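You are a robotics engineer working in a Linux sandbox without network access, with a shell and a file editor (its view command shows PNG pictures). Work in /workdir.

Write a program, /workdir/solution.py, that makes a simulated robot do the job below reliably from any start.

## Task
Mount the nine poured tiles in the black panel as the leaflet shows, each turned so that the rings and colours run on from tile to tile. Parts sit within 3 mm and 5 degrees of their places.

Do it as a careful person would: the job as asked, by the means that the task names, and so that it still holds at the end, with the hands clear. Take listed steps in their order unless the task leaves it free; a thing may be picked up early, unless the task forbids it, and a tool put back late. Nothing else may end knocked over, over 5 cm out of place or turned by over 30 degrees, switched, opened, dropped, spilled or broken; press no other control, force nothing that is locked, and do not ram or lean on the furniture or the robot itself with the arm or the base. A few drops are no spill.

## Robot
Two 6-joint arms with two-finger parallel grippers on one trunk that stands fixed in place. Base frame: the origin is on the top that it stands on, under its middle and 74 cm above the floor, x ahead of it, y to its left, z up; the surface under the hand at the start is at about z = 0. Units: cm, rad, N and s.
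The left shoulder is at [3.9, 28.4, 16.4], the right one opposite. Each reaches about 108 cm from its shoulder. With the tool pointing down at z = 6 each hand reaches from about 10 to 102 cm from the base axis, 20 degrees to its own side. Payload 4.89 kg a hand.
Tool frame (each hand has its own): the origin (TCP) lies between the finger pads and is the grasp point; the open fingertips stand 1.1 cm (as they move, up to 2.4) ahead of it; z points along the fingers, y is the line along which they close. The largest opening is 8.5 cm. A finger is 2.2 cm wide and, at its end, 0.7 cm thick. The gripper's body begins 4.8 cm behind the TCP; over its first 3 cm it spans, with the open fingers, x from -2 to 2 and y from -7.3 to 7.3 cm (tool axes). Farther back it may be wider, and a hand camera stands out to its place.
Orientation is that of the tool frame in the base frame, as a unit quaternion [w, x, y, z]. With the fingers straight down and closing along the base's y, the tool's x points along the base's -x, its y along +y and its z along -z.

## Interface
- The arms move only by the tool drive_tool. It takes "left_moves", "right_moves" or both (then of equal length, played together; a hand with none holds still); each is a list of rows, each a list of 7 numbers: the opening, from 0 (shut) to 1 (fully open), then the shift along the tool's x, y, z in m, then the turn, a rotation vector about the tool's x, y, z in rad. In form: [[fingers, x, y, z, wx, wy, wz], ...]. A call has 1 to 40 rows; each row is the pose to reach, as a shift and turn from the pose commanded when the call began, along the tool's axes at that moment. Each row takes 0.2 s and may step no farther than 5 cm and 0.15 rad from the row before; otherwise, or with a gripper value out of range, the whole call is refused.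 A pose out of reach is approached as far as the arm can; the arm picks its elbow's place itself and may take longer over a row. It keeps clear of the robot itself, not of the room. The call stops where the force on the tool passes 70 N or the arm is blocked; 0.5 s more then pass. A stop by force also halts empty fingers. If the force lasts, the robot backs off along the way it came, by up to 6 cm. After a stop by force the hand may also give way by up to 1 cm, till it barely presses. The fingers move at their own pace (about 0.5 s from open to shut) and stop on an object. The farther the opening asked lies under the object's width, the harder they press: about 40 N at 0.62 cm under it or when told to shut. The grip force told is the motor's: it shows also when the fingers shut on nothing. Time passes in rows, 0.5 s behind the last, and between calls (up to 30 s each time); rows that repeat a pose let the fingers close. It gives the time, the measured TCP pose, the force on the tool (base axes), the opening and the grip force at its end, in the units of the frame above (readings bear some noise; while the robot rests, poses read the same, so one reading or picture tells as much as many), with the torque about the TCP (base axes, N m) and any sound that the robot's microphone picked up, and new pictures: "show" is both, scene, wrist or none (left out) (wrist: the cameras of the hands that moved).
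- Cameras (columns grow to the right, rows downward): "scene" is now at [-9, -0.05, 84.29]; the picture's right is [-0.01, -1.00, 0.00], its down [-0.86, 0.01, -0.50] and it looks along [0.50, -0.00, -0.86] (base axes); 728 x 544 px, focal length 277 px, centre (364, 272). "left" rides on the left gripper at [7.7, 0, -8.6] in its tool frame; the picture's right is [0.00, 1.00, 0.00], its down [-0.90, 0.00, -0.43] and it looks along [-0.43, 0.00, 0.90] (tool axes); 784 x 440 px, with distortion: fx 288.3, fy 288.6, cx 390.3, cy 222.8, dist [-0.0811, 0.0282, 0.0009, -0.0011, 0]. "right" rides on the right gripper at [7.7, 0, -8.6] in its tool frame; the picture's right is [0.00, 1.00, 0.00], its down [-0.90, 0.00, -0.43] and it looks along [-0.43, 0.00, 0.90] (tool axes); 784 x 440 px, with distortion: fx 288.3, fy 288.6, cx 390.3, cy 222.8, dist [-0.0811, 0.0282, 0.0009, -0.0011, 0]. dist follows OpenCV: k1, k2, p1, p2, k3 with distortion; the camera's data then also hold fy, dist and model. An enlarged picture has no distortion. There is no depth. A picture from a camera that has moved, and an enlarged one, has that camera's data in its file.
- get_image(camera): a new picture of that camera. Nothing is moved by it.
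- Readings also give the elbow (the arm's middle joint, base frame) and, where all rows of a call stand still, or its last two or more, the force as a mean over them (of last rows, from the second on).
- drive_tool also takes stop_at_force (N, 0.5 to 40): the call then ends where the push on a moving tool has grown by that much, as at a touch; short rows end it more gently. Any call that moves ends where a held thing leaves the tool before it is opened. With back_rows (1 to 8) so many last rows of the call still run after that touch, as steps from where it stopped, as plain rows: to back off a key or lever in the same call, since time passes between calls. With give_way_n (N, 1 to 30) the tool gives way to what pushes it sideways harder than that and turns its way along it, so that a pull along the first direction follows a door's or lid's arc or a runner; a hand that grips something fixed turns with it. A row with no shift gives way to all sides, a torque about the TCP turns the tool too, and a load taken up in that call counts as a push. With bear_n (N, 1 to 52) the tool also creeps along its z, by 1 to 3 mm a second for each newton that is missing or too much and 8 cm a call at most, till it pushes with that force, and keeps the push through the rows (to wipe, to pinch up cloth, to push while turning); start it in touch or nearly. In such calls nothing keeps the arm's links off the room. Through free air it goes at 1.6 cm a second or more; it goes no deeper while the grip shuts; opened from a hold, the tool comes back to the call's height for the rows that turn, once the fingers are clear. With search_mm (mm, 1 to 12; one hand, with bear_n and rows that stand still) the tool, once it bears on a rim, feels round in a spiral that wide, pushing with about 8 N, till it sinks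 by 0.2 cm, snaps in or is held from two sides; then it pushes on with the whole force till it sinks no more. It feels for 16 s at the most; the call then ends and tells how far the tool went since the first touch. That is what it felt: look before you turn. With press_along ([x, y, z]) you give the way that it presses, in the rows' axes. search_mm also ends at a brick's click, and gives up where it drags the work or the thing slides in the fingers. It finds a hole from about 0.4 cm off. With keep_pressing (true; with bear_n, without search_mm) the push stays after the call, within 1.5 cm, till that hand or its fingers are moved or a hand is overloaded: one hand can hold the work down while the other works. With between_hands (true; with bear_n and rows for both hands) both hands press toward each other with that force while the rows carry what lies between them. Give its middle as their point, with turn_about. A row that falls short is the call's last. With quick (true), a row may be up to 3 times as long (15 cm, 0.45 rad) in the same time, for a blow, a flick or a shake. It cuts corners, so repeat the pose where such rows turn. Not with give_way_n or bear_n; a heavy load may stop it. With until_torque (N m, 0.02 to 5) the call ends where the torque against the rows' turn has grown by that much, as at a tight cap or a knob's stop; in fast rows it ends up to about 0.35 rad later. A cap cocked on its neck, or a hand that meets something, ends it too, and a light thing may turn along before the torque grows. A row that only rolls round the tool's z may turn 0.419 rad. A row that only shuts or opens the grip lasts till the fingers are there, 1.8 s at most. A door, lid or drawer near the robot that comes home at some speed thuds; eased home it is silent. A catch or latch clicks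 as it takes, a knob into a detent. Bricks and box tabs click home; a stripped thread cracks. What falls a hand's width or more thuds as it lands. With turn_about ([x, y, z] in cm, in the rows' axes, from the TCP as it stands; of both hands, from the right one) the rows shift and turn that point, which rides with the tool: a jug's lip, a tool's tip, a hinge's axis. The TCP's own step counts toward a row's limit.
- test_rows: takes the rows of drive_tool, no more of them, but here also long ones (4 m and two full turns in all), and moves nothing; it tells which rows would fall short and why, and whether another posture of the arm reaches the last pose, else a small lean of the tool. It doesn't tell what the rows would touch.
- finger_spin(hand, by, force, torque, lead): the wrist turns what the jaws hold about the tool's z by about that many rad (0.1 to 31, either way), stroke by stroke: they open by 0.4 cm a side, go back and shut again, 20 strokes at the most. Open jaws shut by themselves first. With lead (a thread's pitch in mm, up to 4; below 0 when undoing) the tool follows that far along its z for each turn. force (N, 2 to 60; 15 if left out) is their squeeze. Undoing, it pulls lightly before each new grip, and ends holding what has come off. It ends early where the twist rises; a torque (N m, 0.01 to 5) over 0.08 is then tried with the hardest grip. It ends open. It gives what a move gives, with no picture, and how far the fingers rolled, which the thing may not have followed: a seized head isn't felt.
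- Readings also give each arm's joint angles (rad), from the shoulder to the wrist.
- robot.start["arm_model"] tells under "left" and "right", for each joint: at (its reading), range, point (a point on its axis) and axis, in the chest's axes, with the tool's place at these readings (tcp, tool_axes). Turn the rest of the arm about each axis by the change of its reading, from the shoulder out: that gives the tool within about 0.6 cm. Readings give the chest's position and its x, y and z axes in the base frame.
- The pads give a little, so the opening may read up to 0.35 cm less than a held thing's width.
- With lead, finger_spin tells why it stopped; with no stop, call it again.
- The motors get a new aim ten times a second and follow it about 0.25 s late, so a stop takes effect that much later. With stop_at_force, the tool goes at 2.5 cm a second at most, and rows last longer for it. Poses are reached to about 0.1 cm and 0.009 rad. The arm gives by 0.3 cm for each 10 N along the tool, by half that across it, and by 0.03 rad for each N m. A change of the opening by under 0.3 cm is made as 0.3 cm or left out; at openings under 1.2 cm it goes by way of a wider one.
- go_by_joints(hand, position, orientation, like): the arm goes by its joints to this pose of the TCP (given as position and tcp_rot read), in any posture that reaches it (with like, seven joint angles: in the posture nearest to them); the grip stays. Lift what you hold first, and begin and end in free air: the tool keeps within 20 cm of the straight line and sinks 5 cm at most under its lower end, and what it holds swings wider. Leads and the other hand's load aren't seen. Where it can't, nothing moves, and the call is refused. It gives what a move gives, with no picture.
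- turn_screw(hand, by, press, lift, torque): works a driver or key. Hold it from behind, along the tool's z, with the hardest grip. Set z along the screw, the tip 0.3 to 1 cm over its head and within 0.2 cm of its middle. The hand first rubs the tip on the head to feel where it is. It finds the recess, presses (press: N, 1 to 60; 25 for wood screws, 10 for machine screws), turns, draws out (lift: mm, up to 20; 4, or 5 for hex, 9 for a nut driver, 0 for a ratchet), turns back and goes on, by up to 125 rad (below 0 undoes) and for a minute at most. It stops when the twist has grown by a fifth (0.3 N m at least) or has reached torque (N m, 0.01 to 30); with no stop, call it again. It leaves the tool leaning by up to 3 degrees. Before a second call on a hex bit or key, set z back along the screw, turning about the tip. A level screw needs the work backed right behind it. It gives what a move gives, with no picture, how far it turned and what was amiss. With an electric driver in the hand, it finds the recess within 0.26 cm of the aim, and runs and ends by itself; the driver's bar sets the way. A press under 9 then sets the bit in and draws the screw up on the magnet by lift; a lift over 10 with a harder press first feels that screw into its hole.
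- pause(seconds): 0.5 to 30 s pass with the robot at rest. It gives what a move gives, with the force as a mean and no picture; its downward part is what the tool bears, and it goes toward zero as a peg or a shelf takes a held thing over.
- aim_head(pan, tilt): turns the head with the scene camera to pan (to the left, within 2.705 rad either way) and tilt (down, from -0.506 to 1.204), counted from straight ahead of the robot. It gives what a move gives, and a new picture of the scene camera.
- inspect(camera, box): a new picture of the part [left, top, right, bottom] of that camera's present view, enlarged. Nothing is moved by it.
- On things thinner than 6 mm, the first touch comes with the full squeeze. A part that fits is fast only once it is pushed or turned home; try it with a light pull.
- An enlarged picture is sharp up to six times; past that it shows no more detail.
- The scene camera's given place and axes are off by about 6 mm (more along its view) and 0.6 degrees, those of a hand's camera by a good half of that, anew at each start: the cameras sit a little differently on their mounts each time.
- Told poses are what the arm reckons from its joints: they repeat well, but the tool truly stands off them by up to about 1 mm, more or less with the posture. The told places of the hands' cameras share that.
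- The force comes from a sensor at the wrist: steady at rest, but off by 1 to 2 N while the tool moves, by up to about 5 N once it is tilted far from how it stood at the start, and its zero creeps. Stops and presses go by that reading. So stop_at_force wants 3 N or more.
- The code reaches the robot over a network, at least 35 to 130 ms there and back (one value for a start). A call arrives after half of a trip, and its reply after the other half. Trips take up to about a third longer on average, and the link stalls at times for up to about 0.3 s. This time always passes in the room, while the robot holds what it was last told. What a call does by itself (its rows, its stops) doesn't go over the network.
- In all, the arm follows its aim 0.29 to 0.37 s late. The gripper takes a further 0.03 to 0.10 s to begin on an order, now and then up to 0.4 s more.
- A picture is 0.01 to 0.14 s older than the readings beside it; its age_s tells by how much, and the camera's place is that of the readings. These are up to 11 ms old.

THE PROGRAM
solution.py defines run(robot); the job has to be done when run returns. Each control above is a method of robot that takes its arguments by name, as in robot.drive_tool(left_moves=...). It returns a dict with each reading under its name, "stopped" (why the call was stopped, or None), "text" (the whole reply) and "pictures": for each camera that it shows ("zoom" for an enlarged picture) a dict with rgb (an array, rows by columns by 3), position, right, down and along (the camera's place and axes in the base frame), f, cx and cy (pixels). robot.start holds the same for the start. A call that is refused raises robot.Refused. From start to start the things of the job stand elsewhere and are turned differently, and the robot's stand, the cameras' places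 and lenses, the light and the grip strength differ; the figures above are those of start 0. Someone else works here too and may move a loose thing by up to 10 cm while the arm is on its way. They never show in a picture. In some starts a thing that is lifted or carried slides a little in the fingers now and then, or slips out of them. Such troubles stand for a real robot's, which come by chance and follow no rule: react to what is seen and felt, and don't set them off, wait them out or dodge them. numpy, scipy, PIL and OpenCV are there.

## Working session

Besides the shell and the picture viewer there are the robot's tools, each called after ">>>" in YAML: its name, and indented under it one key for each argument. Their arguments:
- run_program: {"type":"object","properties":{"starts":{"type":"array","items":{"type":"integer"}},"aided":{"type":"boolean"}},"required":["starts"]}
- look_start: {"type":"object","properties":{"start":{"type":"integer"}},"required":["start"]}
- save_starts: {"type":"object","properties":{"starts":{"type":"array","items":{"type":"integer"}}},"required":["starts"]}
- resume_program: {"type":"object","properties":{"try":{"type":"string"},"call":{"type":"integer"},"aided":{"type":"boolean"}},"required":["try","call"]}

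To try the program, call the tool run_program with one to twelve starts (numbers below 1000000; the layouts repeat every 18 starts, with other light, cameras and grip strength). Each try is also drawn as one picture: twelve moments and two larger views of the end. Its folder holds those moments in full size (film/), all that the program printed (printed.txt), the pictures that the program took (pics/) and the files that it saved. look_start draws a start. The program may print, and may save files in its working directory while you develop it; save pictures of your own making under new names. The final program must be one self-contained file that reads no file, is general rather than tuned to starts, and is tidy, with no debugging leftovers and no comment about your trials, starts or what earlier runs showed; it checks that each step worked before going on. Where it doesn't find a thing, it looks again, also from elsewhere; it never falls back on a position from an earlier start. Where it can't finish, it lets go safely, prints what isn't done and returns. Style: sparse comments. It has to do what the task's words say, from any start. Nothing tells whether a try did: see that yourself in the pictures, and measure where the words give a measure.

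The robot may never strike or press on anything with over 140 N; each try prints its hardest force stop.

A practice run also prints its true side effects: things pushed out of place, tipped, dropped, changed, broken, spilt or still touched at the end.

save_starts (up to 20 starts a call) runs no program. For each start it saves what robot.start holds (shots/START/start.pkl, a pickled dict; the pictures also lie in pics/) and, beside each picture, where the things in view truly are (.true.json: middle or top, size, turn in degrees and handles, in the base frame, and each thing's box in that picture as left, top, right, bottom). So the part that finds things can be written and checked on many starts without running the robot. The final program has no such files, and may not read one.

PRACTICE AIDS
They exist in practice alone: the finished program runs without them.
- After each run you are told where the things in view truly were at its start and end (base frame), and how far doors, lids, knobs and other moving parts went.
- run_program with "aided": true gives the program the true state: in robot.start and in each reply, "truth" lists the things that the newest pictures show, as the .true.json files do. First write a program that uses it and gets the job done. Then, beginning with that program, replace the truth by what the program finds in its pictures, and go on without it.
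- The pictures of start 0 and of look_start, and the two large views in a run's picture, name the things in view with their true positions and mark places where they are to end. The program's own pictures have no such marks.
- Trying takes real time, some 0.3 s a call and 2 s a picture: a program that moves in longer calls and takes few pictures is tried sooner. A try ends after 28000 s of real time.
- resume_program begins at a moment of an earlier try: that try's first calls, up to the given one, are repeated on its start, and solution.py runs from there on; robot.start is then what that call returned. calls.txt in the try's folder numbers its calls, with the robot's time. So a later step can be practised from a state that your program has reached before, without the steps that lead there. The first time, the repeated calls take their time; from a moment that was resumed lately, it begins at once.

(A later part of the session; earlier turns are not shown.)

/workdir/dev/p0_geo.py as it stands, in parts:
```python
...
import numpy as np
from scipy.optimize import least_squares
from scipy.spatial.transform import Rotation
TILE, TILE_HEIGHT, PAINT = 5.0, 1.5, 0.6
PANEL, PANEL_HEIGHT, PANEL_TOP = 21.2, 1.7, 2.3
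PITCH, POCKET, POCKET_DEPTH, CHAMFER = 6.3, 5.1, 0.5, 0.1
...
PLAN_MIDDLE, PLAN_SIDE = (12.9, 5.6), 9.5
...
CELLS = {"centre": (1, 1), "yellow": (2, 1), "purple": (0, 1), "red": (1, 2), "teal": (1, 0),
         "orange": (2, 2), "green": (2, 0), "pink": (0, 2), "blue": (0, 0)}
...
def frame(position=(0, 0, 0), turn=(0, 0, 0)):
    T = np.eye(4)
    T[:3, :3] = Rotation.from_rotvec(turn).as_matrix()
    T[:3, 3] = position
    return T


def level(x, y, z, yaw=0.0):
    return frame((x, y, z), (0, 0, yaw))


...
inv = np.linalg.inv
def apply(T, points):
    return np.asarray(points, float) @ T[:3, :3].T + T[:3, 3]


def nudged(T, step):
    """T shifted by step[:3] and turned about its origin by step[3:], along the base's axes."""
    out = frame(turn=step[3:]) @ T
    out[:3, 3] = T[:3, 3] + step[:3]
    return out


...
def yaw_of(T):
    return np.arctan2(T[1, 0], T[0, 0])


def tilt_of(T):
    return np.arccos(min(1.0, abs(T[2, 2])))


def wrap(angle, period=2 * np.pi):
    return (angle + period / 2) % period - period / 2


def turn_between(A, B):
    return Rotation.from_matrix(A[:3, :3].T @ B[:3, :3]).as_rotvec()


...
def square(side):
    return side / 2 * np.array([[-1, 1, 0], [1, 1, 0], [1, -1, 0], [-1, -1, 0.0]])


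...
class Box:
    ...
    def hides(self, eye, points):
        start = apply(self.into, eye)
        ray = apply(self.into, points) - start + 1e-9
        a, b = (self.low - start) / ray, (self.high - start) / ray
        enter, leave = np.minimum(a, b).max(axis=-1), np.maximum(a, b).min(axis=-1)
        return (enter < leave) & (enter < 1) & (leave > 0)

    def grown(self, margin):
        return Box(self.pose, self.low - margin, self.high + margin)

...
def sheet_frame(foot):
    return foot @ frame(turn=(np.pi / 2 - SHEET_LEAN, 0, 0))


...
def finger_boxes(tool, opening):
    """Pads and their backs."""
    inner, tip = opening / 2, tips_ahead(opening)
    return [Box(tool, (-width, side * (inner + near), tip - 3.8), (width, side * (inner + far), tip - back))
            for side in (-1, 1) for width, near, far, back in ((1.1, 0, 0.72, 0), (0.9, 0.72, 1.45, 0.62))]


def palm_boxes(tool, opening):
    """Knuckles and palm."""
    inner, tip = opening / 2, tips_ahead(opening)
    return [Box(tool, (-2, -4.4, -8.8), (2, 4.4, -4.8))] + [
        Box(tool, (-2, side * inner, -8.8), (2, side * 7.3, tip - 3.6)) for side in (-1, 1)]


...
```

View /tmp/m.png

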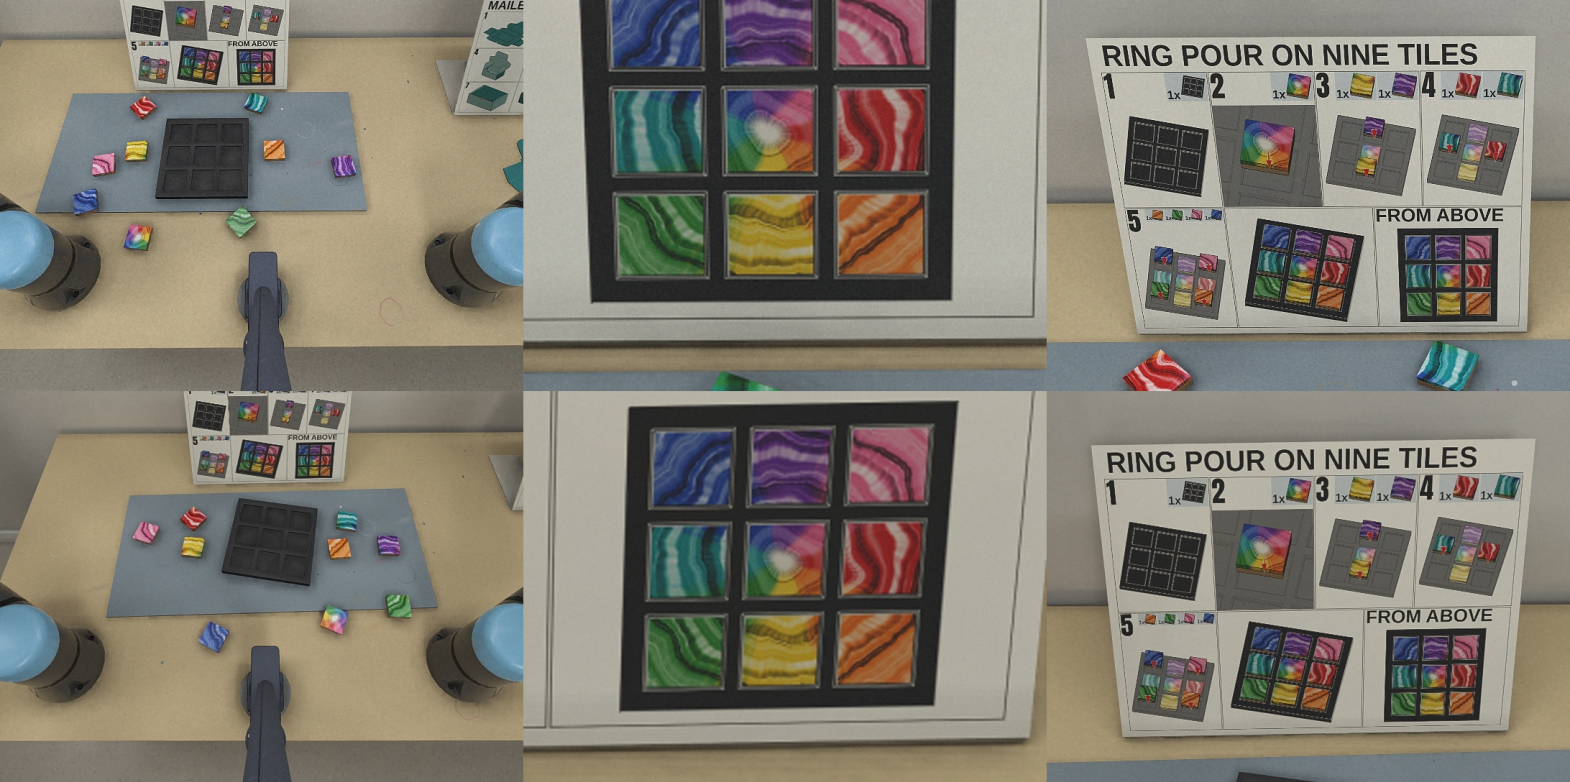

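```bash
cd /workdir/dev; cat > p1_see.py <<'EOF'
# ---------------------------------------------------------------- pictures

class View:
    def __init__(self, picture, mount_error=np.eye(4), blockers=()):
        self.image = picture["rgb"].astype(np.float32)
        self.f, self.middle = picture["f"], np.array([picture["cx"], picture["cy"]])
        self.size = np.array(self.image.shape[1::-1])
        axes = np.column_stack([picture[key] for key in ("right", "down", "along")])
        self.told = frame(picture["position"], Rotation.from_matrix(axes).as_rotvec())
        pose = self.told @ mount_error
        self.eye, self.into, self.blockers = pose[:3, 3], inv(pose), list(blockers)
        self.blurred = {}

    def project(self, points):
        local = apply(self.into, points)
        return self.middle + self.f * local[..., :2] / np.maximum(local[..., 2:], 1.0)

    def scale(self, point):
        """Pixels per cm."""
        return self.f / max(1.0, apply(self.into, point)[2])

    def sees(self, points, others=()):
        pixels = self.project(points)
        seen = ((pixels > 3) & (pixels < self.size - 3)).all(axis=-1)
        for box in (*self.blockers, *others):
            seen &= ~box.hides(self.eye, points)
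        return seen

    def sample(self, pixels, blur=0.0):
        blur = round(blur * 2) / 2
        if blur not in self.blurred:
            self.blurred[blur] = cv2.GaussianBlur(self.image, (0, 0), blur) if blur else self.image
        table = (pixels - 0.5).astype(np.float32).reshape(len(pixels), -1, 2)
        colours = cv2.remap(self.blurred[blur], table, None, cv2.INTER_LINEAR, borderMode=cv2.BORDER_REPLICATE)
        return colours.reshape(*pixels.shape[:-1], 3)

    def colours(self, points, spacing):
        """Colours at a grid of points, smoothed to suit its spacing."""
        return self.sample(self.project(points), 0.45 * spacing * self.scale(points.mean(axis=(0, 1))))

    def box_round(self, points):
        pixels = np.clip(self.project(points), 0, self.size)
        return [int(v) for v in (*pixels.min(axis=0), *pixels.max(axis=0))]


def grid(xs, ys, z=0.0):
    x, y = np.meshgrid(xs, ys)
    return np.stack([x, y, np.full_like(x, z)], axis=-1)


def ground(area, z, spacing):
    left, right, near, far = area
    return grid(np.arange(left, right, spacing), np.arange(near, far, spacing), z)


def around(T, reach):
    x, y = T[:2, 3]
    return x - reach, x + reach, y - reach, y + reach


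# ---------------------------------------------------------------- fitting by edges

def side_edges(side, z, bright, quarters=range(4), offset=(0, 0, 0)):
    """Pieces of a square's sides as rows of start, end and the way to the brighter side (zero if unknown)."""
    cuts = np.linspace(-0.46 * side, 0.46 * side, int(min(side * 1.6, 14)) + 1)
    pieces = np.array([[(side / 2, a, z), (side / 2, b, z), bright] for a, b in zip(cuts, cuts[1:])])
    out = np.concatenate([np.empty((0, 3, 3))] + [apply(level(0, 0, 0, k * np.pi / 2), pieces) for k in quarters])
    out[:, :2] += offset
    return out


def facing(eye, side, depth, least, sign=1):
    """Which walls of a square show wider than the least width, and which are turned away."""
    widths = sign * (np.array([eye[0], eye[1], -eye[0], -eye[1]]) - side / 2) * depth / np.linalg.norm(eye)
    return np.flatnonzero(widths > least), np.flatnonzero(widths < 0)


def panel_edges(eye, pixel):
    shown, hidden = facing(eye, PANEL, PANEL_HEIGHT, 2 * pixel)
    edges = [side_edges(PANEL, 0, (1, 0, 0), hidden), side_edges(PANEL, 0, (-1, 0, 0), shown),
             side_edges(PANEL, -PANEL_HEIGHT, (1, 0, 0), shown)]
    for x, y in itertools.product((-PITCH, 0, PITCH), repeat=2):
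        shown, _ = facing(eye - (x, y, 0), POCKET, POCKET_DEPTH - CHAMFER, 1.5 * pixel, -1)
        edges += [side_edges(POCKET, -CHAMFER, (1, 0, 0), shown, (x, y, 0))[1::2],
                  side_edges(POCKET, -POCKET_DEPTH, (-1, 0, 0), shown, (x, y, 0))[1::2]]
    return np.concatenate(edges)


def tile_edges(eye, pixel):
    shown, hidden = facing(eye, TILE, PAINT, 3 * pixel)
    thin = [k for k in range(4) if k not in shown and k not in hidden]
    unknown = (0, 0, 0)
    return np.concatenate([side_edges(TILE, 0, unknown), side_edges(TILE, -PAINT, unknown, shown),
                           side_edges(TILE, -TILE_HEIGHT, unknown, [*shown, *thin])])


def plan_edges(eye, pixel):
    return side_edges(PLAN_SIDE, 0, (1, 0, 0))


def find_edges(view, T, edges, reach):
    """For each piece: where the picture shows it, the normal there, and whether it shows at all."""
    start, end = (view.project(apply(T, edges[:, i])) for i in (0, 1))
    normal = (end - start)[:, ::-1] * (1, -1)
    normal /= np.linalg.norm(normal, axis=1, keepdims=True) + 1e-9
    sign = np.sign(((view.project(apply(T, edges[:, 0] + edges[:, 2])) - start) * normal).sum(axis=1))
    offsets = np.arange(-2 * np.ceil(reach) - 6, 2 * np.ceil(reach) + 7) / 2
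    along = start[:, None] + (end - start)[:, None] * np.linspace(0, 1, 9)[:, None]
    profile = view.sample(along[:, :, None] + normal[:, None, None] * offsets[:, None]).mean(axis=1)
    slope = gaussian_filter1d(profile, 1.5, axis=1, order=1)
    strength = np.where(sign[:, None] == 0, np.linalg.norm(slope, axis=2), sign[:, None] * slope.mean(axis=2))
    inner, before, after = strength[:, 5:-5], strength[:, 4:-6], strength[:, 6:-4]
    peaks = np.where((inner >= before) & (inner > after), inner, 0) * np.exp(-0.5 * (offsets[5:-5] / reach) ** 2)
    rows, best = np.arange(len(edges)), peaks.argmax(axis=1)
    a, b, c = before[rows, best], inner[rows, best], after[rows, best]
    offset = offsets[5 + best] + np.clip(0.25 * (a - c) / (a - 2 * b + c - 1e-9), -0.5, 0.5)
    shows = peaks[rows, best] > 0.15 + 0.012 * profile.mean(axis=(1, 2))
    return (start + end) / 2 + normal * offset[:, None], normal, shows


def fit_edges(view, model, guess, give, reaches, others=()):
    """The pose at which a model's edges lie on the picture's, and the share of them that agree.

    give tells how far each shift and turn may well be from the guess."""
    step, agree = np.zeros(6), 0.0
    for reach in reaches:
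        T = nudged(guess, step)
        scale = view.scale(T[:3, 3])
        edges = model(apply(inv(T), view.eye), 1 / scale)
        edges = edges[view.sees(apply(T, edges[:, :2]), others).all(axis=1)]
        if len(edges) < 12:
            return T, 0.0
        reach = max(1.5, reach * scale)
        spot, normal, shows = find_edges(view, T, edges, reach)
        middles, tolerance = edges[:, :2].mean(axis=1), max(0.5, 0.25 * reach)

        def misses(trial):
            return ((view.project(apply(nudged(guess, trial), middles)) - spot) * normal).sum(axis=1)

        step = least_squares(lambda trial: np.concatenate([misses(trial)[shows] / tolerance, trial / give]),
                             step, loss="cauchy", x_scale=give, max_nfev=25).x
        agree = np.mean(shows & (np.abs(misses(step)) < max(1.0, 0.04 * scale)))
    return nudged(guess, step), agree


# ---------------------------------------------------------------- leaflet

def plan_frame(foot):
    return sheet_frame(foot) @ level(*PLAN_MIDDLE, 0)


def printed_quads(view):
    """Corners of the dark, colourful quadrangles that stand on white paper."""
    paper = view.image.min(axis=2)
    white = cv2.dilate(cv2.blur(paper, (5, 5)), np.ones((view.size[1] // 5,) * 2))
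    colourful = np.ptp(view.image, axis=2) > 0.45 * view.image.max(axis=2)
    ink = cv2.morphologyEx((paper < 0.45 * white).astype(np.uint8), cv2.MORPH_OPEN, np.ones((3, 3)))
    outlines, tree = cv2.findContours(ink, cv2.RETR_CCOMP, cv2.CHAIN_APPROX_NONE)
    for outline in outlines:
        if cv2.contourArea(outline) < 600:
            continue
        solid = cv2.drawContours(np.zeros_like(ink), [outline], -1, 1, -1)
        width = int(np.sqrt(solid.sum()) / 6) | 1
        solid = cv2.morphologyEx(solid, cv2.MORPH_OPEN, np.ones((width, width)))
        if not solid.any() or not 0.2 < colourful[solid > 0].mean() < 0.7:
            continue
        pixels = np.argwhere(solid)[:, ::-1] + 0.5
        yield np.array([pixels[(pixels @ way).argmax()] for way in ((-1, -1), (1, -1), (1, 1), (-1, 1))])


def find_leaflet(view):
    """The middle of the leaflet's front foot, from the quadrangle that best fits its view from above."""
    fits = []
    for corners in printed_quads(view):
        def misses(v):
            plan = plan_frame(level(v[0], v[1], 0, v[2]))
            return (view.project(apply(plan, square(PLAN_SIDE))) - corners).ravel() / view.scale(plan[:3, 3])
        fit = least_squares(misses, (50.0, 0.0, -np.pi / 2))
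        fits.append((np.abs(fit.fun).max(), level(fit.x[0], fit.x[1], 0, fit.x[2])))
    miss, foot = min(fits, key=lambda fit: fit[0], default=(np.inf, None))
    return foot if miss < 0.6 else None


def face_grid(count):
    steps = (np.arange(count) + 0.5 - count / 2) * FACE / count
    return grid(steps, steps)


def read_faces(view, foot):
    """Each tile's face as the leaflet prints it, upright in the tile's own frame."""
    plan, agree = fit_edges(view, plan_edges, plan_frame(foot), (1, 1, 1, 0.1, 0.1, 0.1), (0.5, 0.3, 0.1, 0.04))
    if agree < 0.8:
        return None
    cells = {name: (column - 1, 1 - row, 0) for name, (row, column) in CELLS.items()}
    return {name: view.colours(apply(plan, (face_grid(36) + PITCH * np.array(cell)) * PLAN_SCALE), 0.05)
            for name, cell in cells.items()}


# ---------------------------------------------------------------- panel

def search_panel(view, area, yaw, others=()):
    """The place in the area that best shows a dark frame with ribs on a lighter ground."""
    spacing, half = 0.33, PANEL / 2
    left, right, near, far = area
    points = ground((left - 17, right + 17, near - 17, far + 17), PANEL_TOP, spacing)
    seen = view.sees(points, others).astype(np.float32)
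    light = np.log(view.colours(points, spacing).max(axis=2) + 10)
    steps = np.arange(-51, 52) * spacing
    best = (0.0, None)
    for angle in yaw + np.radians(np.arange(-45, 45, 3)):
        local = np.abs(apply(level(0, 0, 0, -angle), grid(steps, steps))[..., :2])
        extent = local.max(axis=2)
        rim, outside = ((extent > a) & (extent < b) for a, b in ((half - 1.2, half), (half + 0.1, half + 1.3)))
        counts, sums = ([cv2.matchTemplate(layer, mask.astype(np.float32), cv2.TM_CCORR) for mask in (rim, outside)]
                        for layer in (seen, seen * light))
        shown = np.minimum(counts[0] / rim.sum(), counts[1] / outside.sum())
        score = (sums[1] / (counts[1] + 1) - sums[0] / (counts[0] + 1)) * np.clip(shown / 0.6, 0, 1)
        row, column = np.unravel_index(score.argmax(), score.shape)
        if score.max() > best[0]:
            best = (score.max(), level(*points[row + 51, column + 51], angle))
    return best[1] if best[0] > 0.25 else None


# ---------------------------------------------------------------- tiles

def pattern(colours):
    """The colours' ups and downs, freed of shading and brought to unit length."""
    detail = colours - cv2.GaussianBlur(colours, (0, 0), len(colours) / 4)
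    detail -= detail.mean(axis=(0, 1))
    return detail.ravel() / np.sqrt((detail ** 2).sum() + 4 * detail.size)


def hue_likeness(a, b):
    a, b = (colours - colours.mean(axis=2, keepdims=True) for colours in (a, b))
    return (a * b).sum() / np.sqrt((a ** 2).sum() * (b ** 2).sum() + 1e-6)


def fit_face(view, face, guess, give):
    """The pose at which a tile's face best lies on the picture, and how alike they are there."""
    step = np.zeros(6)
    for count in (12, 24):
        points, printed = face_grid(count), cv2.resize(face, (count, count), interpolation=cv2.INTER_AREA)
        wanted = pattern(printed)
        blur = 0.45 * FACE / count * view.scale(guess[:3, 3])

        def shown(trial):
            return view.sample(view.project(apply(nudged(guess, trial), points)), blur)

        def misses(trial):
            return np.concatenate([pattern(shown(trial)) - wanted, 0.04 * trial / give])

        probes = np.diag((0.06, 0.06, 0.15, 0.03, 0.03, 0.02))
        step = least_squares(misses, step, x_scale=give, max_nfev=12, xtol=1e-3, ftol=1e-3, jac=lambda trial:
                             np.column_stack([(misses(trial + p) - misses(trial - p)) / (2 * p.sum())
                                              for p in probes])).x
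    colours = shown(step)
    return nudged(guess, step), pattern(colours) @ wanted * max(0.0, hue_likeness(colours, printed))


def search_faces(view, faces, area, z, others=()):
    """For each face, the few level poses at height z where the picture is most like it."""
    spacing, radius = 0.28, 8
    points = ground(area, z, spacing)
    colours = view.colours(points, spacing)
    disc = (np.hypot(*np.mgrid[-radius:radius + 1, -radius:radius + 1]) <= radius + 0.2).astype(np.float32)
    inner = (slice(radius, -radius),) * 2

    def local_mean(layer):
        return cv2.filter2D(layer, -1, disc / disc.sum())[inner]

    seen = local_mean(view.sees(points, others).astype(np.float32)) > 0.9
    spread = np.sqrt(np.maximum(local_mean(colours ** 2) - local_mean(colours) ** 2, 0).sum(axis=2) + 60)
    tint = colours - colours.mean(axis=2, keepdims=True)
    vividness = np.sqrt(local_mean(tint ** 2).sum(axis=2) + 60)
    steps = np.arange(-radius, radius + 1) * spacing
    angles = np.radians(np.arange(0, 360, 10))
    found = {}
    for name, face in faces.items():
        smooth = cv2.GaussianBlur(face, (0, 0), 0.45 * spacing * len(face) / FACE)
        best, best_angle = np.zeros(seen.shape), np.zeros(seen.shape)
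        for angle in angles:
            table = apply(level(0, 0, 0, -angle), grid(steps, steps))[..., :2] * len(face) / FACE + len(face) / 2 - 0.5
            turned = cv2.remap(smooth, table.astype(np.float32), None, cv2.INTER_LINEAR, None, cv2.BORDER_REPLICATE)
            score = seen.astype(np.float32)
            for layer, norm, base in ((colours, spread, turned[disc > 0].mean(axis=0)),
                                      (tint, vividness, turned.mean(axis=2, keepdims=True))):
                kernel = (turned - base) * disc[..., None]
                kernel /= np.linalg.norm(kernel) * np.sqrt(disc.sum())
                score *= np.maximum(cv2.matchTemplate(layer, kernel, cv2.TM_CCORR), 0) / norm
            best_angle[score > best] = angle
            best = np.maximum(best, score)
        peaks = np.argwhere((best == cv2.dilate(best, np.ones((5, 5)))) & (best > max(0.3, 0.75 * best.max())))
        peaks = sorted(peaks, key=lambda at: -best[tuple(at)])[:4]
        found[name] = [level(*points[inner][tuple(at)], best_angle[tuple(at)]) for at in peaks]
    return found


def find_tiles(view, faces, area, heights, give, others=()):
    """The tiles that show in the area, each with its pose and likeness."""
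    found = {}
    for z in heights:
        missing = {name: face for name, face in faces.items() if name not in found or found[name][1] < SURE}
        for name, guesses in search_faces(view, missing, area, z, others).items():
            fits = [fit_face(view, faces[name], guess, give) for guess in guesses] + [found.get(name, (None, ALIKE))]
            T, likeness = max(fits, key=lambda fit: fit[1])
            if T is not None:
                found[name] = T, likeness
    return found


EOF
sed -i 's/^from scipy.optimize import least_squares/from scipy.ndimage import gaussian_filter1d\nfrom scipy.optimize import least_squares/' p0_geo.py
sed -i 's/^PLAN_MIDDLE, PLAN_SIDE = .*/PLAN_MIDDLE, PLAN_SIDE = (12.9, 6.5), 10.5\nPLAN_SCALE = PLAN_SIDE \/ PANEL\nFACE = 4.5\nALIKE, SURE = 0.5, 0.75/' p0_geo.py
cat > lib.py <<'EOF'
import pickle, glob, time
exec(open('/workdir/dev/p0_geo.py').read()+open('/workdir/dev/p1_see.py').read(), globals())
np.set_printoptions(precision=2, suppress=True, linewidth=170)
LOGS={f.split('/')[-2]:pickle.load(open(f,'rb')) for f in sorted(glob.glob('/workdir/runs/009*/log.pkl'))}
EOF
cat > t3.py <<'EOF'
from lib import *
for k,log in LOGS.items():
    t=log[0]['truth']['leaflet']; yaw=np.radians(t['yaw'])
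    foot=level(*t['centre'][:2],0,yaw)@level(0,-9.65,0)
    for e in log[:3:2]:
        v=View(e['pic'])
        for q in printed_quads(v):
            def m(x):
                plan=sheet_frame(foot)@level(x[0],x[1],0)
                return (v.project(apply(plan,square(x[2])))-q).ravel()/v.scale(plan[:3,3])
            r=least_squares(m,(12,6,10)); print(k,e['tag'],r.x,np.abs(r.fun).max().round(2))
EOF
python3 t3.py
```

```text
009_start19 survey [12.56  6.39 10.14] 0.32
009_start19 survey [-3.71  6.22  7.86] 1.41
009_start19 sheet [12.56  6.43 10.35] 0.3
009_start19 sheet [15.38  6.35  2.31] 0.23
009_start19 sheet [15.67  9.64  2.66] 0.11
009_start19 sheet [-2.59  7.19  9.96] 1.15
009_start19 sheet [1.39 9.95 2.41] 0.34
009_start19 sheet [-5.14 20.46  4.48] 0.6
009_start19 sheet [18.21 26.09  1.8 ] 0.16
009_start19 sheet [-1.57 26.27  1.82] 0.25
009_start22 survey [13.    6.91 10.14] 0.28
009_start22 survey [-2.96  7.47  8.83] 0.98
009_start22 sheet [13.01  6.94 10.26] 0.26
009_start22 sheet [16.04 10.15  2.64] 0.13
009_start22 sheet [-1.97  7.63  9.76] 1.21
009_start22 sheet [ 1.95 10.25  2.43] 0.34
009_start22 sheet [-4.52 20.52  4.48] 0.48
009_start22 sheet [-3.67 21.17  2.27] 1.05
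009_start22 sheet [-1.06 26.33  1.86] 0.18
009_start22 sheet [18.61 26.39  1.86] 0.19
009_start26 survey [12.44  8.21 10.18] 0.19
009_start26 survey [-2.74  8.15  9.14] 2.42
009_start26 sheet [14.34 -3.27  2.95] 1.7
009_start26 sheet [12.43  8.21 10.33] 0.13
009_start26 sheet [15.18  8.2   2.33] 0.23
009_start26 sheet [12.71  8.77  1.99] 0.52
009_start26 sheet [-2.59  8.88  9.78] 1.44
009_start26 sheet [ 1.41 11.47  2.44] 0.4
009_start26 sheet [-5.02 21.78  4.49] 0.52
009_start26 sheet [-4.09 22.44  2.26] 0.98
009_start26 sheet [18.32 27.66  1.86] 0.22
009_start30 survey [13.31  6.81 10.15] 0.28
009_start30 survey [-2.86  6.76  8.15] 1.41
009_start30 sheet [13.27  6.76 10.26] 0.26
009_start30 sheet [-1.69  7.49  9.72] 1.24
009_start30 sheet [ 2.24 10.    2.48] 0.34
009_start30 sheet [-4.44 20.36  4.35] 0.66
009_start30 sheet [18.92 26.27  1.85] 0.22
009_start30 sheet [-0.86 26.15  1.79] 0.28
009_start33 survey [12.22  7.72 10.25] 0.2
009_start33 survey [-3.1   7.2   8.78] 1.85
009_start33 sheet [12.24  7.67 10.35] 0.17
009_start33 sheet [12.3   8.32  2.15] 0.56
009_start33 sheet [15.38 10.97  2.61] 0.11
009_start33 sheet [-2.83  8.55  9.77] 1.51
009_start33 sheet [ 1.21 11.1   2.43] 0.42
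009_start33 sheet [18.24 27.18  1.85] 0.23
009_start33 sheet [-1.62 27.28  1.77] 0.37
```

```bash
cd /workdir/dev; cat > t4.py <<'EOF'
from lib import *
import lib
# sheet corners picked in the montage (TL,TR,BR,BL)
s=728/523.3
C={'009_start26':np.array([(1086.5,39),(1535.5,36),(1527.5,332),(1139,334)])-(1046.7,0),'009_start22':np.array([(1091,445),(1535.5,438.5),(1507,732),(1122.5,738)])-(1046.7,391)}
for k,c in C.items():
    v=View(LOGS[k][2]['pic']); c=(c+.5)*s
    q=max(printed_quads(v),key=lambda q:(np.ptp(q[:,0])>100)*q[:,0].mean())
    def m(x):
        S=level(x[0],x[1],x[9]*0,x[2])@frame(turn=(np.pi/2-x[3],0,0))
        a=v.project(apply(S,[(-21,x[4],0),(21,x[4],0),(21,0,0),(-21,0,0)]))-c
        b=v.project(apply(S@level(x[5],x[6],0),square(x[7])))-q
        return np.r_[a.ravel(),b.ravel()]
    r=least_squares(m,(53,0,-1.57,.4,29,12,6,10,0,0)); print(k,r.x,np.degrees(r.x[2:4]),np.abs(r.fun).max(), LOGS[k][0]['truth']['leaflet'])
EOF
python3 t4.py
```

```text
009_start26 [54.72 14.13 -1.56  0.48 30.64 12.55  6.69 10.44  0.    0.  ] [-89.58  27.71] 3.911710104509467 {'name': 'leaflet', 'centre': [62.8, 14.0, 13.3], 'size': [42.0, 19.3, 26.5], 'yaw': -90.0, 'tilt': 0, 'foot_top_z': [0.0, 26.5]}
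009_start22 [53.54 -1.66 -1.55  0.53 30.13 12.55  6.61 10.17  0.    0.  ] [-88.86  30.23] 1.0181562251613059 {'name': 'leaflet', 'centre': [63.1, -0.9, 13.3], 'size': [42.0, 19.3, 26.5], 'yaw': -89.0, 'tilt': 0, 'foot_top_z': [0.0, 26.5]}
```

```bash
cd /workdir/dev; sed -i 's/^SHEET_WIDTH, .*/SHEET_WIDTH, SHEET_LENGTH, SHEET_LEAN = 42.0, 30.3, np.radians(29.5)/; s/^PLAN_MIDDLE, PLAN_SIDE = .*/PLAN_MIDDLE, PLAN_SIDE = (12.55, 6.65), 10.25/' p0_geo.py
cat >> lib.py <<'EOF'
def tname(n): return 'white' if n=='centre' else n
def true_pose(t,top=0.75): return level(t['centre'][0],t['centre'][1],t['foot_top_z'][1] if not t['tilt'] else t['centre'][2]+top,np.radians(t['yaw']))
def err(T,U,period=360): return '%5.2f %5.2f %5.2f yaw %6.1f tilt %4.1f'%(*(T[:3,3]-U[:3,3]),wrap(np.degrees(yaw_of(T)-yaw_of(U)),period),np.degrees(tilt_of(T)))
EOF
cat > t5.py <<'EOF'
from lib import *
ims=[];FACES={}
for k,log in LOGS.items():
    v=View(log[0]['pic']); tr=log[-1]['truth']
    foot=find_leaflet(v); print(k,'foot',foot[:2,3],np.degrees(yaw_of(foot)).round(1),tr['leaflet']['centre'],tr['leaflet']['yaw'])
    faces=read_faces(View(log[1]['pic']),foot)
    if faces is None: print('no faces'); continue
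    FACES[k]=faces
    ims.append(np.hstack([f[::-1] for f in faces.values()]))
    t0=time.time(); P=search_panel(v,(15,48,-25,28),-np.pi/2); print(' panel',err(P,true_pose(tr['mounting']),90),round(time.time()-t0,2))
    P,a=fit_edges(v,panel_edges,P,(1,1,1,.01,.01,.05),(.6,.3,.15)); print(' panel',err(P,true_pose(tr['mounting']),90),a)
    t0=time.time(); F=find_tiles(v,faces,(-3,56,-52,52),(2.0,),np.array((.5,.5,.3,.05,.05,.2)))
    print(' time',time.time()-t0)
    for n in faces:
        print('   ',n, (err(F[n][0],true_pose(tr[tname(n)])),round(F[n][1],2)) if n in F else None)
pickle.dump(FACES,open('faces.pkl','wb'))
cv2.imwrite('/tmp/m.png',cv2.resize(np.vstack(ims),None,fx=3,fy=3)[...,::-1])
EOF
python3 t5.py
```

```text
009_start19 foot [47.53 -6.03] -89.7 [57.8, -6.0, 13.3] -90.0
 panel -0.72  0.30  0.00 yaw    0.0 tilt  0.0 0.11
 panel -0.41  0.19 -0.11 yaw   -0.4 tilt  0.5 0.9571428571428572
 time 4.859432935714722
    centre ('-0.61  0.48  0.49 yaw   -0.6 tilt  0.6', np.float32(0.98))
    yellow ('-0.49  0.12 -0.05 yaw   -0.1 tilt  0.8', np.float32(0.95))
    purple ('-0.75  0.11 -0.16 yaw   -0.3 tilt  0.2', np.float32(0.96))
    red ('-0.12 -0.00 -0.17 yaw   -0.1 tilt  0.5', np.float32(0.95))
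    teal ('-0.60  0.13 -0.22 yaw   -0.6 tilt  0.2', np.float32(0.96))
    orange ('-0.77  0.29 -0.14 yaw   -0.5 tilt  0.8', np.float32(0.93))
    green ('-0.42  0.23 -0.12 yaw   -0.2 tilt  0.3', np.float32(0.95))
    pink ('-0.35  0.25 -0.10 yaw   -0.7 tilt  0.5', np.float32(0.95))
    blue ('-0.38  0.25  0.10 yaw   -1.3 tilt  6.8', np.float32(0.89))
009_start22 foot [53.3  -1.68] -88.0 [63.1, -0.9, 13.3] -89.0
 panel -0.47 -0.60  0.00 yaw    0.0 tilt  0.0 0.11
 panel  0.47 -0.54 -0.76 yaw   -0.3 tilt  0.2 1.0
 time 5.063289165496826
    centre (' 0.15 -0.41  0.15 yaw   -0.4 tilt  1.6', np.float32(0.97))
    yellow ('-0.08 -0.64 -0.15 yaw    0.0 tilt  0.6', np.float32(0.94))
    purple (' 0.17 -0.28 -0.13 yaw    0.3 tilt  0.6', np.float32(0.95))
    red (' 0.17 -0.84 -0.06 yaw    0.5 tilt  1.0', np.float32(0.95))
    teal (' 0.16 -0.45 -0.11 yaw   -0.4 tilt  0.4', np.float32(0.95))
    orange (' 0.38 -0.27 -0.22 yaw   -0.1 tilt  2.0', np.float32(0.93))
    green (' 0.26 -0.20 -0.18 yaw   -0.4 tilt  0.4', np.float32(0.96))
    pink (' 0.10 -0.92 -0.16 yaw    0.2 tilt  0.7', np.float32(0.95))
    blue (' 0.17 -0.64  0.24 yaw    0.2 tilt  0.5', np.float32(0.96))
009_start26 foot [54.57 14.09] -89.1 [62.8, 14.0, 13.3] -90.0
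 panel  0.55  0.10  0.00 yaw    0.0 tilt  0.0 0.11
 panel  1.32  0.43 -0.72 yaw   -0.1 tilt  2.5 1.0
 time 4.80710244178772
    centre (' 0.63 -0.04  0.47 yaw    0.4 tilt  1.0', np.float32(0.97))
    yellow (' 0.83  0.20 -0.15 yaw    0.8 tilt  0.9', np.float32(0.93))
    purple (' 1.22 -0.19 -0.01 yaw   -0.3 tilt  1.7', np.float32(0.82))
    red (' 1.23  0.21 -0.06 yaw    0.3 tilt  1.3', np.float32(0.95))
    teal (' 1.36  0.16 -0.12 yaw    1.0 tilt  1.0', np.float32(0.96))
    orange (' 1.33  0.16 -0.04 yaw    0.8 tilt  1.1', np.float32(0.92))
    green (' 1.00  0.00  0.15 yaw    0.0 tilt  4.5', np.float32(0.95))
    pink (' 0.91  0.48 -0.18 yaw    1.1 tilt  2.5', np.float32(0.84))
    blue (' 0.88  0.23 -0.21 yaw    0.2 tilt  1.3', np.float32(0.9))
009_start30 foot [51.28 -0.65] -90.7 [61.3, -0.1, 13.3] -92.0
 panel -0.40 -0.87  0.00 yaw   -1.0 tilt  0.0 0.11
 panel  0.11 -0.76 -0.70 yaw    0.1 tilt  0.0 1.0
 time 4.87113094329834
    centre ('-0.32 -0.57  0.15 yaw   -0.7 tilt  2.2', np.float32(0.97))
    yellow ('-0.35 -0.77 -0.24 yaw    0.5 tilt  0.7', np.float32(0.94))
    purple ('-0.06 -0.66 -0.16 yaw   -0.4 tilt  0.6', np.float32(0.96))
    red ('-0.13 -1.05 -0.10 yaw    0.3 tilt  0.9', np.float32(0.96))
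    teal ('-0.20 -0.73 -0.19 yaw    0.0 tilt  0.7', np.float32(0.96))
    orange (' 0.04 -0.58 -0.13 yaw    0.4 tilt  1.6', np.float32(0.93))
    green ('-0.24 -0.61 -0.09 yaw    0.1 tilt  1.0', np.float32(0.95))
    pink ('-0.00 -1.05 -0.16 yaw   -0.1 tilt  0.5', np.float32(0.94))
    blue ('-0.12 -1.00 -0.16 yaw    0.1 tilt  0.5', np.float32(0.96))
009_start33 foot [54.32 14.41] -90.7 [62.8, 14.0, 13.3] -90.0
 panel  0.12  0.25  0.00 yaw   -1.0 tilt  0.0 0.11
 panel  0.94  0.78 -0.66 yaw    0.2 tilt  1.7 1.0
 time 4.771113634109497
    centre (' 0.29  0.33  0.26 yaw   -0.2 tilt  3.6', np.float32(0.96))
    yellow (' 0.81  0.49  0.00 yaw    0.6 tilt  0.9', np.float32(0.93))
    purple (' 0.65  0.31 -0.12 yaw   -0.2 tilt  0.3', np.float32(0.96))
    red (' 1.05  0.78 -0.17 yaw    0.2 tilt  1.2', np.float32(0.94))
    teal (' 0.70  0.41 -0.06 yaw    0.2 tilt  1.1', np.float32(0.96))
    orange (' 0.93  0.25 -0.19 yaw   -0.2 tilt  0.1', np.float32(0.9))
    green (' 0.76  0.24 -0.06 yaw   -0.1 tilt  0.8', np.float32(0.96))
    pink (' 0.90  0.73  0.05 yaw   -0.6 tilt  0.8', np.float32(0.93))
    blue (' 0.56  0.66 -0.03 yaw   -0.0 tilt  1.1', np.float32(0.95))[ WARN:0@25.734] global loadsave.cpp:1063 imwrite_ Unsupported depth image for selected encoder is fallbacked to CV_8U.
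```

View /tmp/m.png

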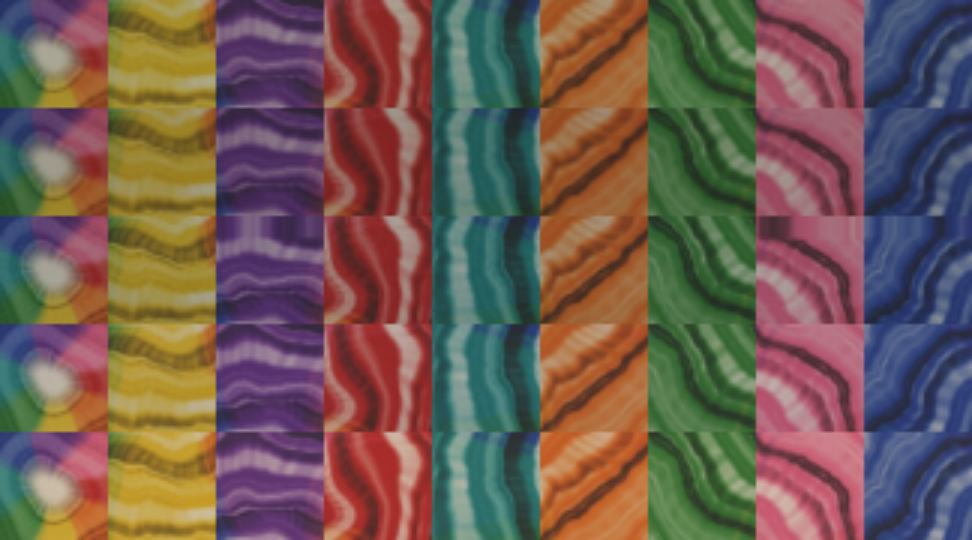

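```bash
cd /workdir/dev; cat >> p1_see.py <<'EOF'
def solve_mount(sightings):
    """The error of a hand camera's mount that makes all sightings of the panel agree, and the worst miss."""
    corners = square(PANEL * 0.6)
    first = sightings[0][1]

    def mount(v):
        return frame(v[:3], v[3:6])

    def misses(v):
        panel = apply(level(v[6], v[7], PANEL_TOP, v[8]), corners)
        return np.concatenate([(apply(told @ mount(v) @ inv(told) @ T, corners) - panel).ravel()
                               for told, T in sightings])

    firmness = 0.04 / np.array((0.4, 0.4, 0.4, 0.006, 0.006, 0.006))
    fit = least_squares(lambda v: np.concatenate([misses(v), v[:6] * firmness]),
                        (0, 0, 0, 0, 0, 0, *first[:2, 3], yaw_of(first)))
    return mount(fit.x), level(fit.x[6], fit.x[7], PANEL_TOP, fit.x[8]), np.abs(misses(fit.x)).max()


EOF
cat >> lib.py <<'EOF'
def blockers(e): return [b.grown(0.35) for b in finger_boxes(e['tool'],e['opening'])+palm_boxes(e['tool'],e['opening'])]
def draw(v,T,model,others=(),gamma=1):
    im=(255*(v.image/255)**gamma).astype(np.uint8); im=cv2.resize(im,None,fx=2,fy=2,interpolation=cv2.INTER_CUBIC)
    ed=model(apply(inv(T),v.eye),1/v.scale(T[:3,3])); ed=ed[v.sees(apply(T,ed[:,:2]),others).all(1)]
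    sp,n,sh=find_edges(v,T,ed,2); mid=v.project(apply(T,ed[:,:2].mean(1))); r=((mid-sp)*n).sum(1)
    for m,s,q in zip(mid,sh,r): cv2.circle(im,tuple(((m*2-.5)*8).astype(int).tolist()),12,(0,255,0) if s and abs(q)<1 else (255,0,0),-1,cv2.LINE_AA,3)
    return im
EOF
cat > t6.py <<'EOF'
from lib import *
import lib
MOUNT={}; data=[]
for k,log in LOGS.items():
    S=[]
    for e in log:
        if e['tag']!='calib': continue
        v=View(e['pic'],blockers=blockers(e)); U=true_pose(e['truth']['mounting'])
        t0=time.time(); P=search_panel(v,around(U,12),-np.pi/2); t1=time.time()
        Q,a=fit_edges(v,panel_edges,P,np.array((1,1,.5,.01,.01,.05)),(.7,.4,.2,.1,.06))
        print(k,err(P,U,90),'|',err(Q,U,90),round(a,2),round(t1-t0,2),round(time.time()-t1,2)); S.append((v.told,Q)); data.append((v,Q))
    M,P,w=solve_mount(S); MOUNT[k]=M
    print('   mount',M[:3,3],np.degrees(turn_between(np.eye(4),M)),err(P,U,90),'worst',w.round(3))
pickle.dump(MOUNT,open('mount.pkl','wb'))
cv2.imwrite('/tmp/m.png',draw(*data[5],panel_edges,gamma=.6)[...,::-1])
# dimensions
rows=[]
for i,(v,T) in enumerate(data):
    ed=panel_edges(apply(inv(T),v.eye),1/v.scale(T[:3,3])); ed=ed[v.sees(apply(T,ed[:,:2])).all(1)]
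    sp,n,sh=find_edges(v,T,ed,2); rows.append((v,T,ed[sh],sp[sh],n[sh]))
def res(x):
    out=[]
    for i,(v,T,ed,sp,n) in enumerate(rows):
        m=ed[:,:2].mean(1).copy(); outer=np.abs(m[:,:2]).max(1)>10
        d=np.abs(ed[:,2]); c=np.round(m[:,:2]/PITCH); loc=m[:,:2]-c*PITCH
        inner=c*x[0]+np.where(d[:,:2]>.5,np.sign(loc)*x[1]/2,loc)
        m[~outer,:2]=inner[~outer]
        z=m[:,2].copy(); m[~outer&(z>-.3),2]=-x[2]; m[~outer&(z<-.3),2]=-x[3]
        out.append(((v.project(apply(nudged(T,x[4+6*i:10+6*i]),m))-sp)*n).sum(1))
    return np.concatenate(out)
r=least_squares(res,np.r_[PITCH,POCKET,CHAMFER,POCKET_DEPTH,np.zeros(6*len(rows))],loss='cauchy',f_scale=.3,max_nfev=15)
print(r.x[:4].round(3).tolist(),np.median(np.abs(r.fun)))
EOF
python3 t6.py
```

```text
009_start19  0.37  0.37  0.00 yaw    0.0 tilt  0.0 |  0.01  0.25 -0.19 yaw   -0.1 tilt  0.1 0.86 0.18 0.03
009_start19  0.04  0.04  0.00 yaw    0.0 tilt  0.0 | -0.10  0.14 -0.12 yaw   -0.0 tilt  1.1 0.88 0.18 0.04
009_start19 -0.29  0.04  0.00 yaw    0.0 tilt  0.0 | -0.02 -0.02 -0.26 yaw   -0.1 tilt  0.4 0.86 0.18 0.03
009_start19  0.37  0.04  0.00 yaw    0.0 tilt  0.0 |  0.09 -0.02 -0.11 yaw   -0.1 tilt  0.7 0.8 0.18 0.03
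   mount [ 0.15  0.25 -0.08] [ 0.18 -0.38 -0.34]  0.01  0.09  0.00 yaw    0.1 tilt  0.0 worst 0.131
009_start22  0.37  0.37  0.00 yaw    0.0 tilt  0.0 |  0.13  0.29  0.19 yaw   -0.1 tilt  0.3 0.83 0.18 0.03
009_start22 -0.29  0.04  0.00 yaw    0.0 tilt  0.0 | -0.29  0.16  0.20 yaw   -0.1 tilt  0.9 0.88 0.18 0.03
009_start22 -0.29 -0.29  0.00 yaw    0.0 tilt  0.0 | -0.22 -0.27  0.17 yaw   -0.1 tilt  0.5 0.87 0.18 0.03
009_start22  0.37 -0.29  0.00 yaw    0.0 tilt  0.0 |  0.27 -0.22  0.24 yaw   -0.0 tilt  0.8 0.88 0.18 0.03
   mount [-0.03  0.26  0.32] [ 0.17 -0.3  -0.06] -0.00 -0.01  0.00 yaw   -0.2 tilt  0.0 worst 0.093
009_start26  0.37  0.37  0.00 yaw   -3.0 tilt  0.0 |  0.08 -0.11 -0.41 yaw   -0.5 tilt  0.2 0.83 0.18 0.03
009_start26  0.04  0.04  0.00 yaw   -3.0 tilt  0.0 |  0.15  0.15 -0.42 yaw   -0.5 tilt  0.8 0.86 0.18 0.03
009_start26 -0.62 -0.29  0.00 yaw    0.0 tilt  0.0 | -0.22  0.06 -0.45 yaw   -0.5 tilt  0.2 0.82 0.19 0.04
009_start26 -0.29  0.04  0.00 yaw    0.0 tilt  0.0 | -0.27 -0.18 -0.38 yaw   -0.4 tilt  0.4 0.84 0.2 0.05
   mount [-0.1   0.03 -0.44] [ 0.01  0.04 -0.62] -0.06 -0.04  0.00 yaw    0.1 tilt  0.0 worst 0.101
009_start30  0.04  0.37  0.00 yaw   -1.0 tilt  0.0 | -0.15  0.31 -0.06 yaw   -0.2 tilt  0.2 0.77 0.19 0.03
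009_start30 -0.29 -0.29  0.00 yaw   -1.0 tilt  0.0 | -0.16 -0.00 -0.14 yaw   -0.1 tilt  0.5 0.85 0.19 0.03
009_start30  0.04 -0.29  0.00 yaw   -1.0 tilt  0.0 |  0.09 -0.13 -0.10 yaw   -0.2 tilt  0.5 0.77 0.19 0.03
009_start30  0.37  0.37  0.00 yaw   -1.0 tilt  0.0 |  0.17  0.15 -0.08 yaw   -0.1 tilt  0.3 0.7 0.19 0.03
   mount [0.02 0.26 0.01] [ 0.08  0.21 -0.32] -0.01  0.09  0.00 yaw    0.2 tilt  0.0 worst 0.117
009_start33  0.70  0.37  0.00 yaw   -1.0 tilt  0.0 |  0.44  0.25  0.03 yaw    0.4 tilt  0.1 0.83 0.18 0.03
009_start33 -0.29  0.37  0.00 yaw   -1.0 tilt  0.0 | -0.13  0.48  0.07 yaw    0.5 tilt  1.1 0.87 0.19 0.04
009_start33 -0.62 -0.29  0.00 yaw   -1.0 tilt  0.0 | -0.44 -0.09  0.04 yaw    0.4 tilt  0.7 0.82 0.2 0.04
009_start33  0.04 -0.29  0.00 yaw    2.0 tilt  0.0 |  0.08 -0.45  0.08 yaw    0.5 tilt  0.8 0.89 0.24 0.05
   mount [-0.33  0.14  0.1 ] [ 0.25 -0.3  -0.25]  0.02  0.03  0.00 yaw    0.6 tilt  0.0 worst 0.102
[6.392, 5.128, 0.073, 0.475] 0.112743301947733
```

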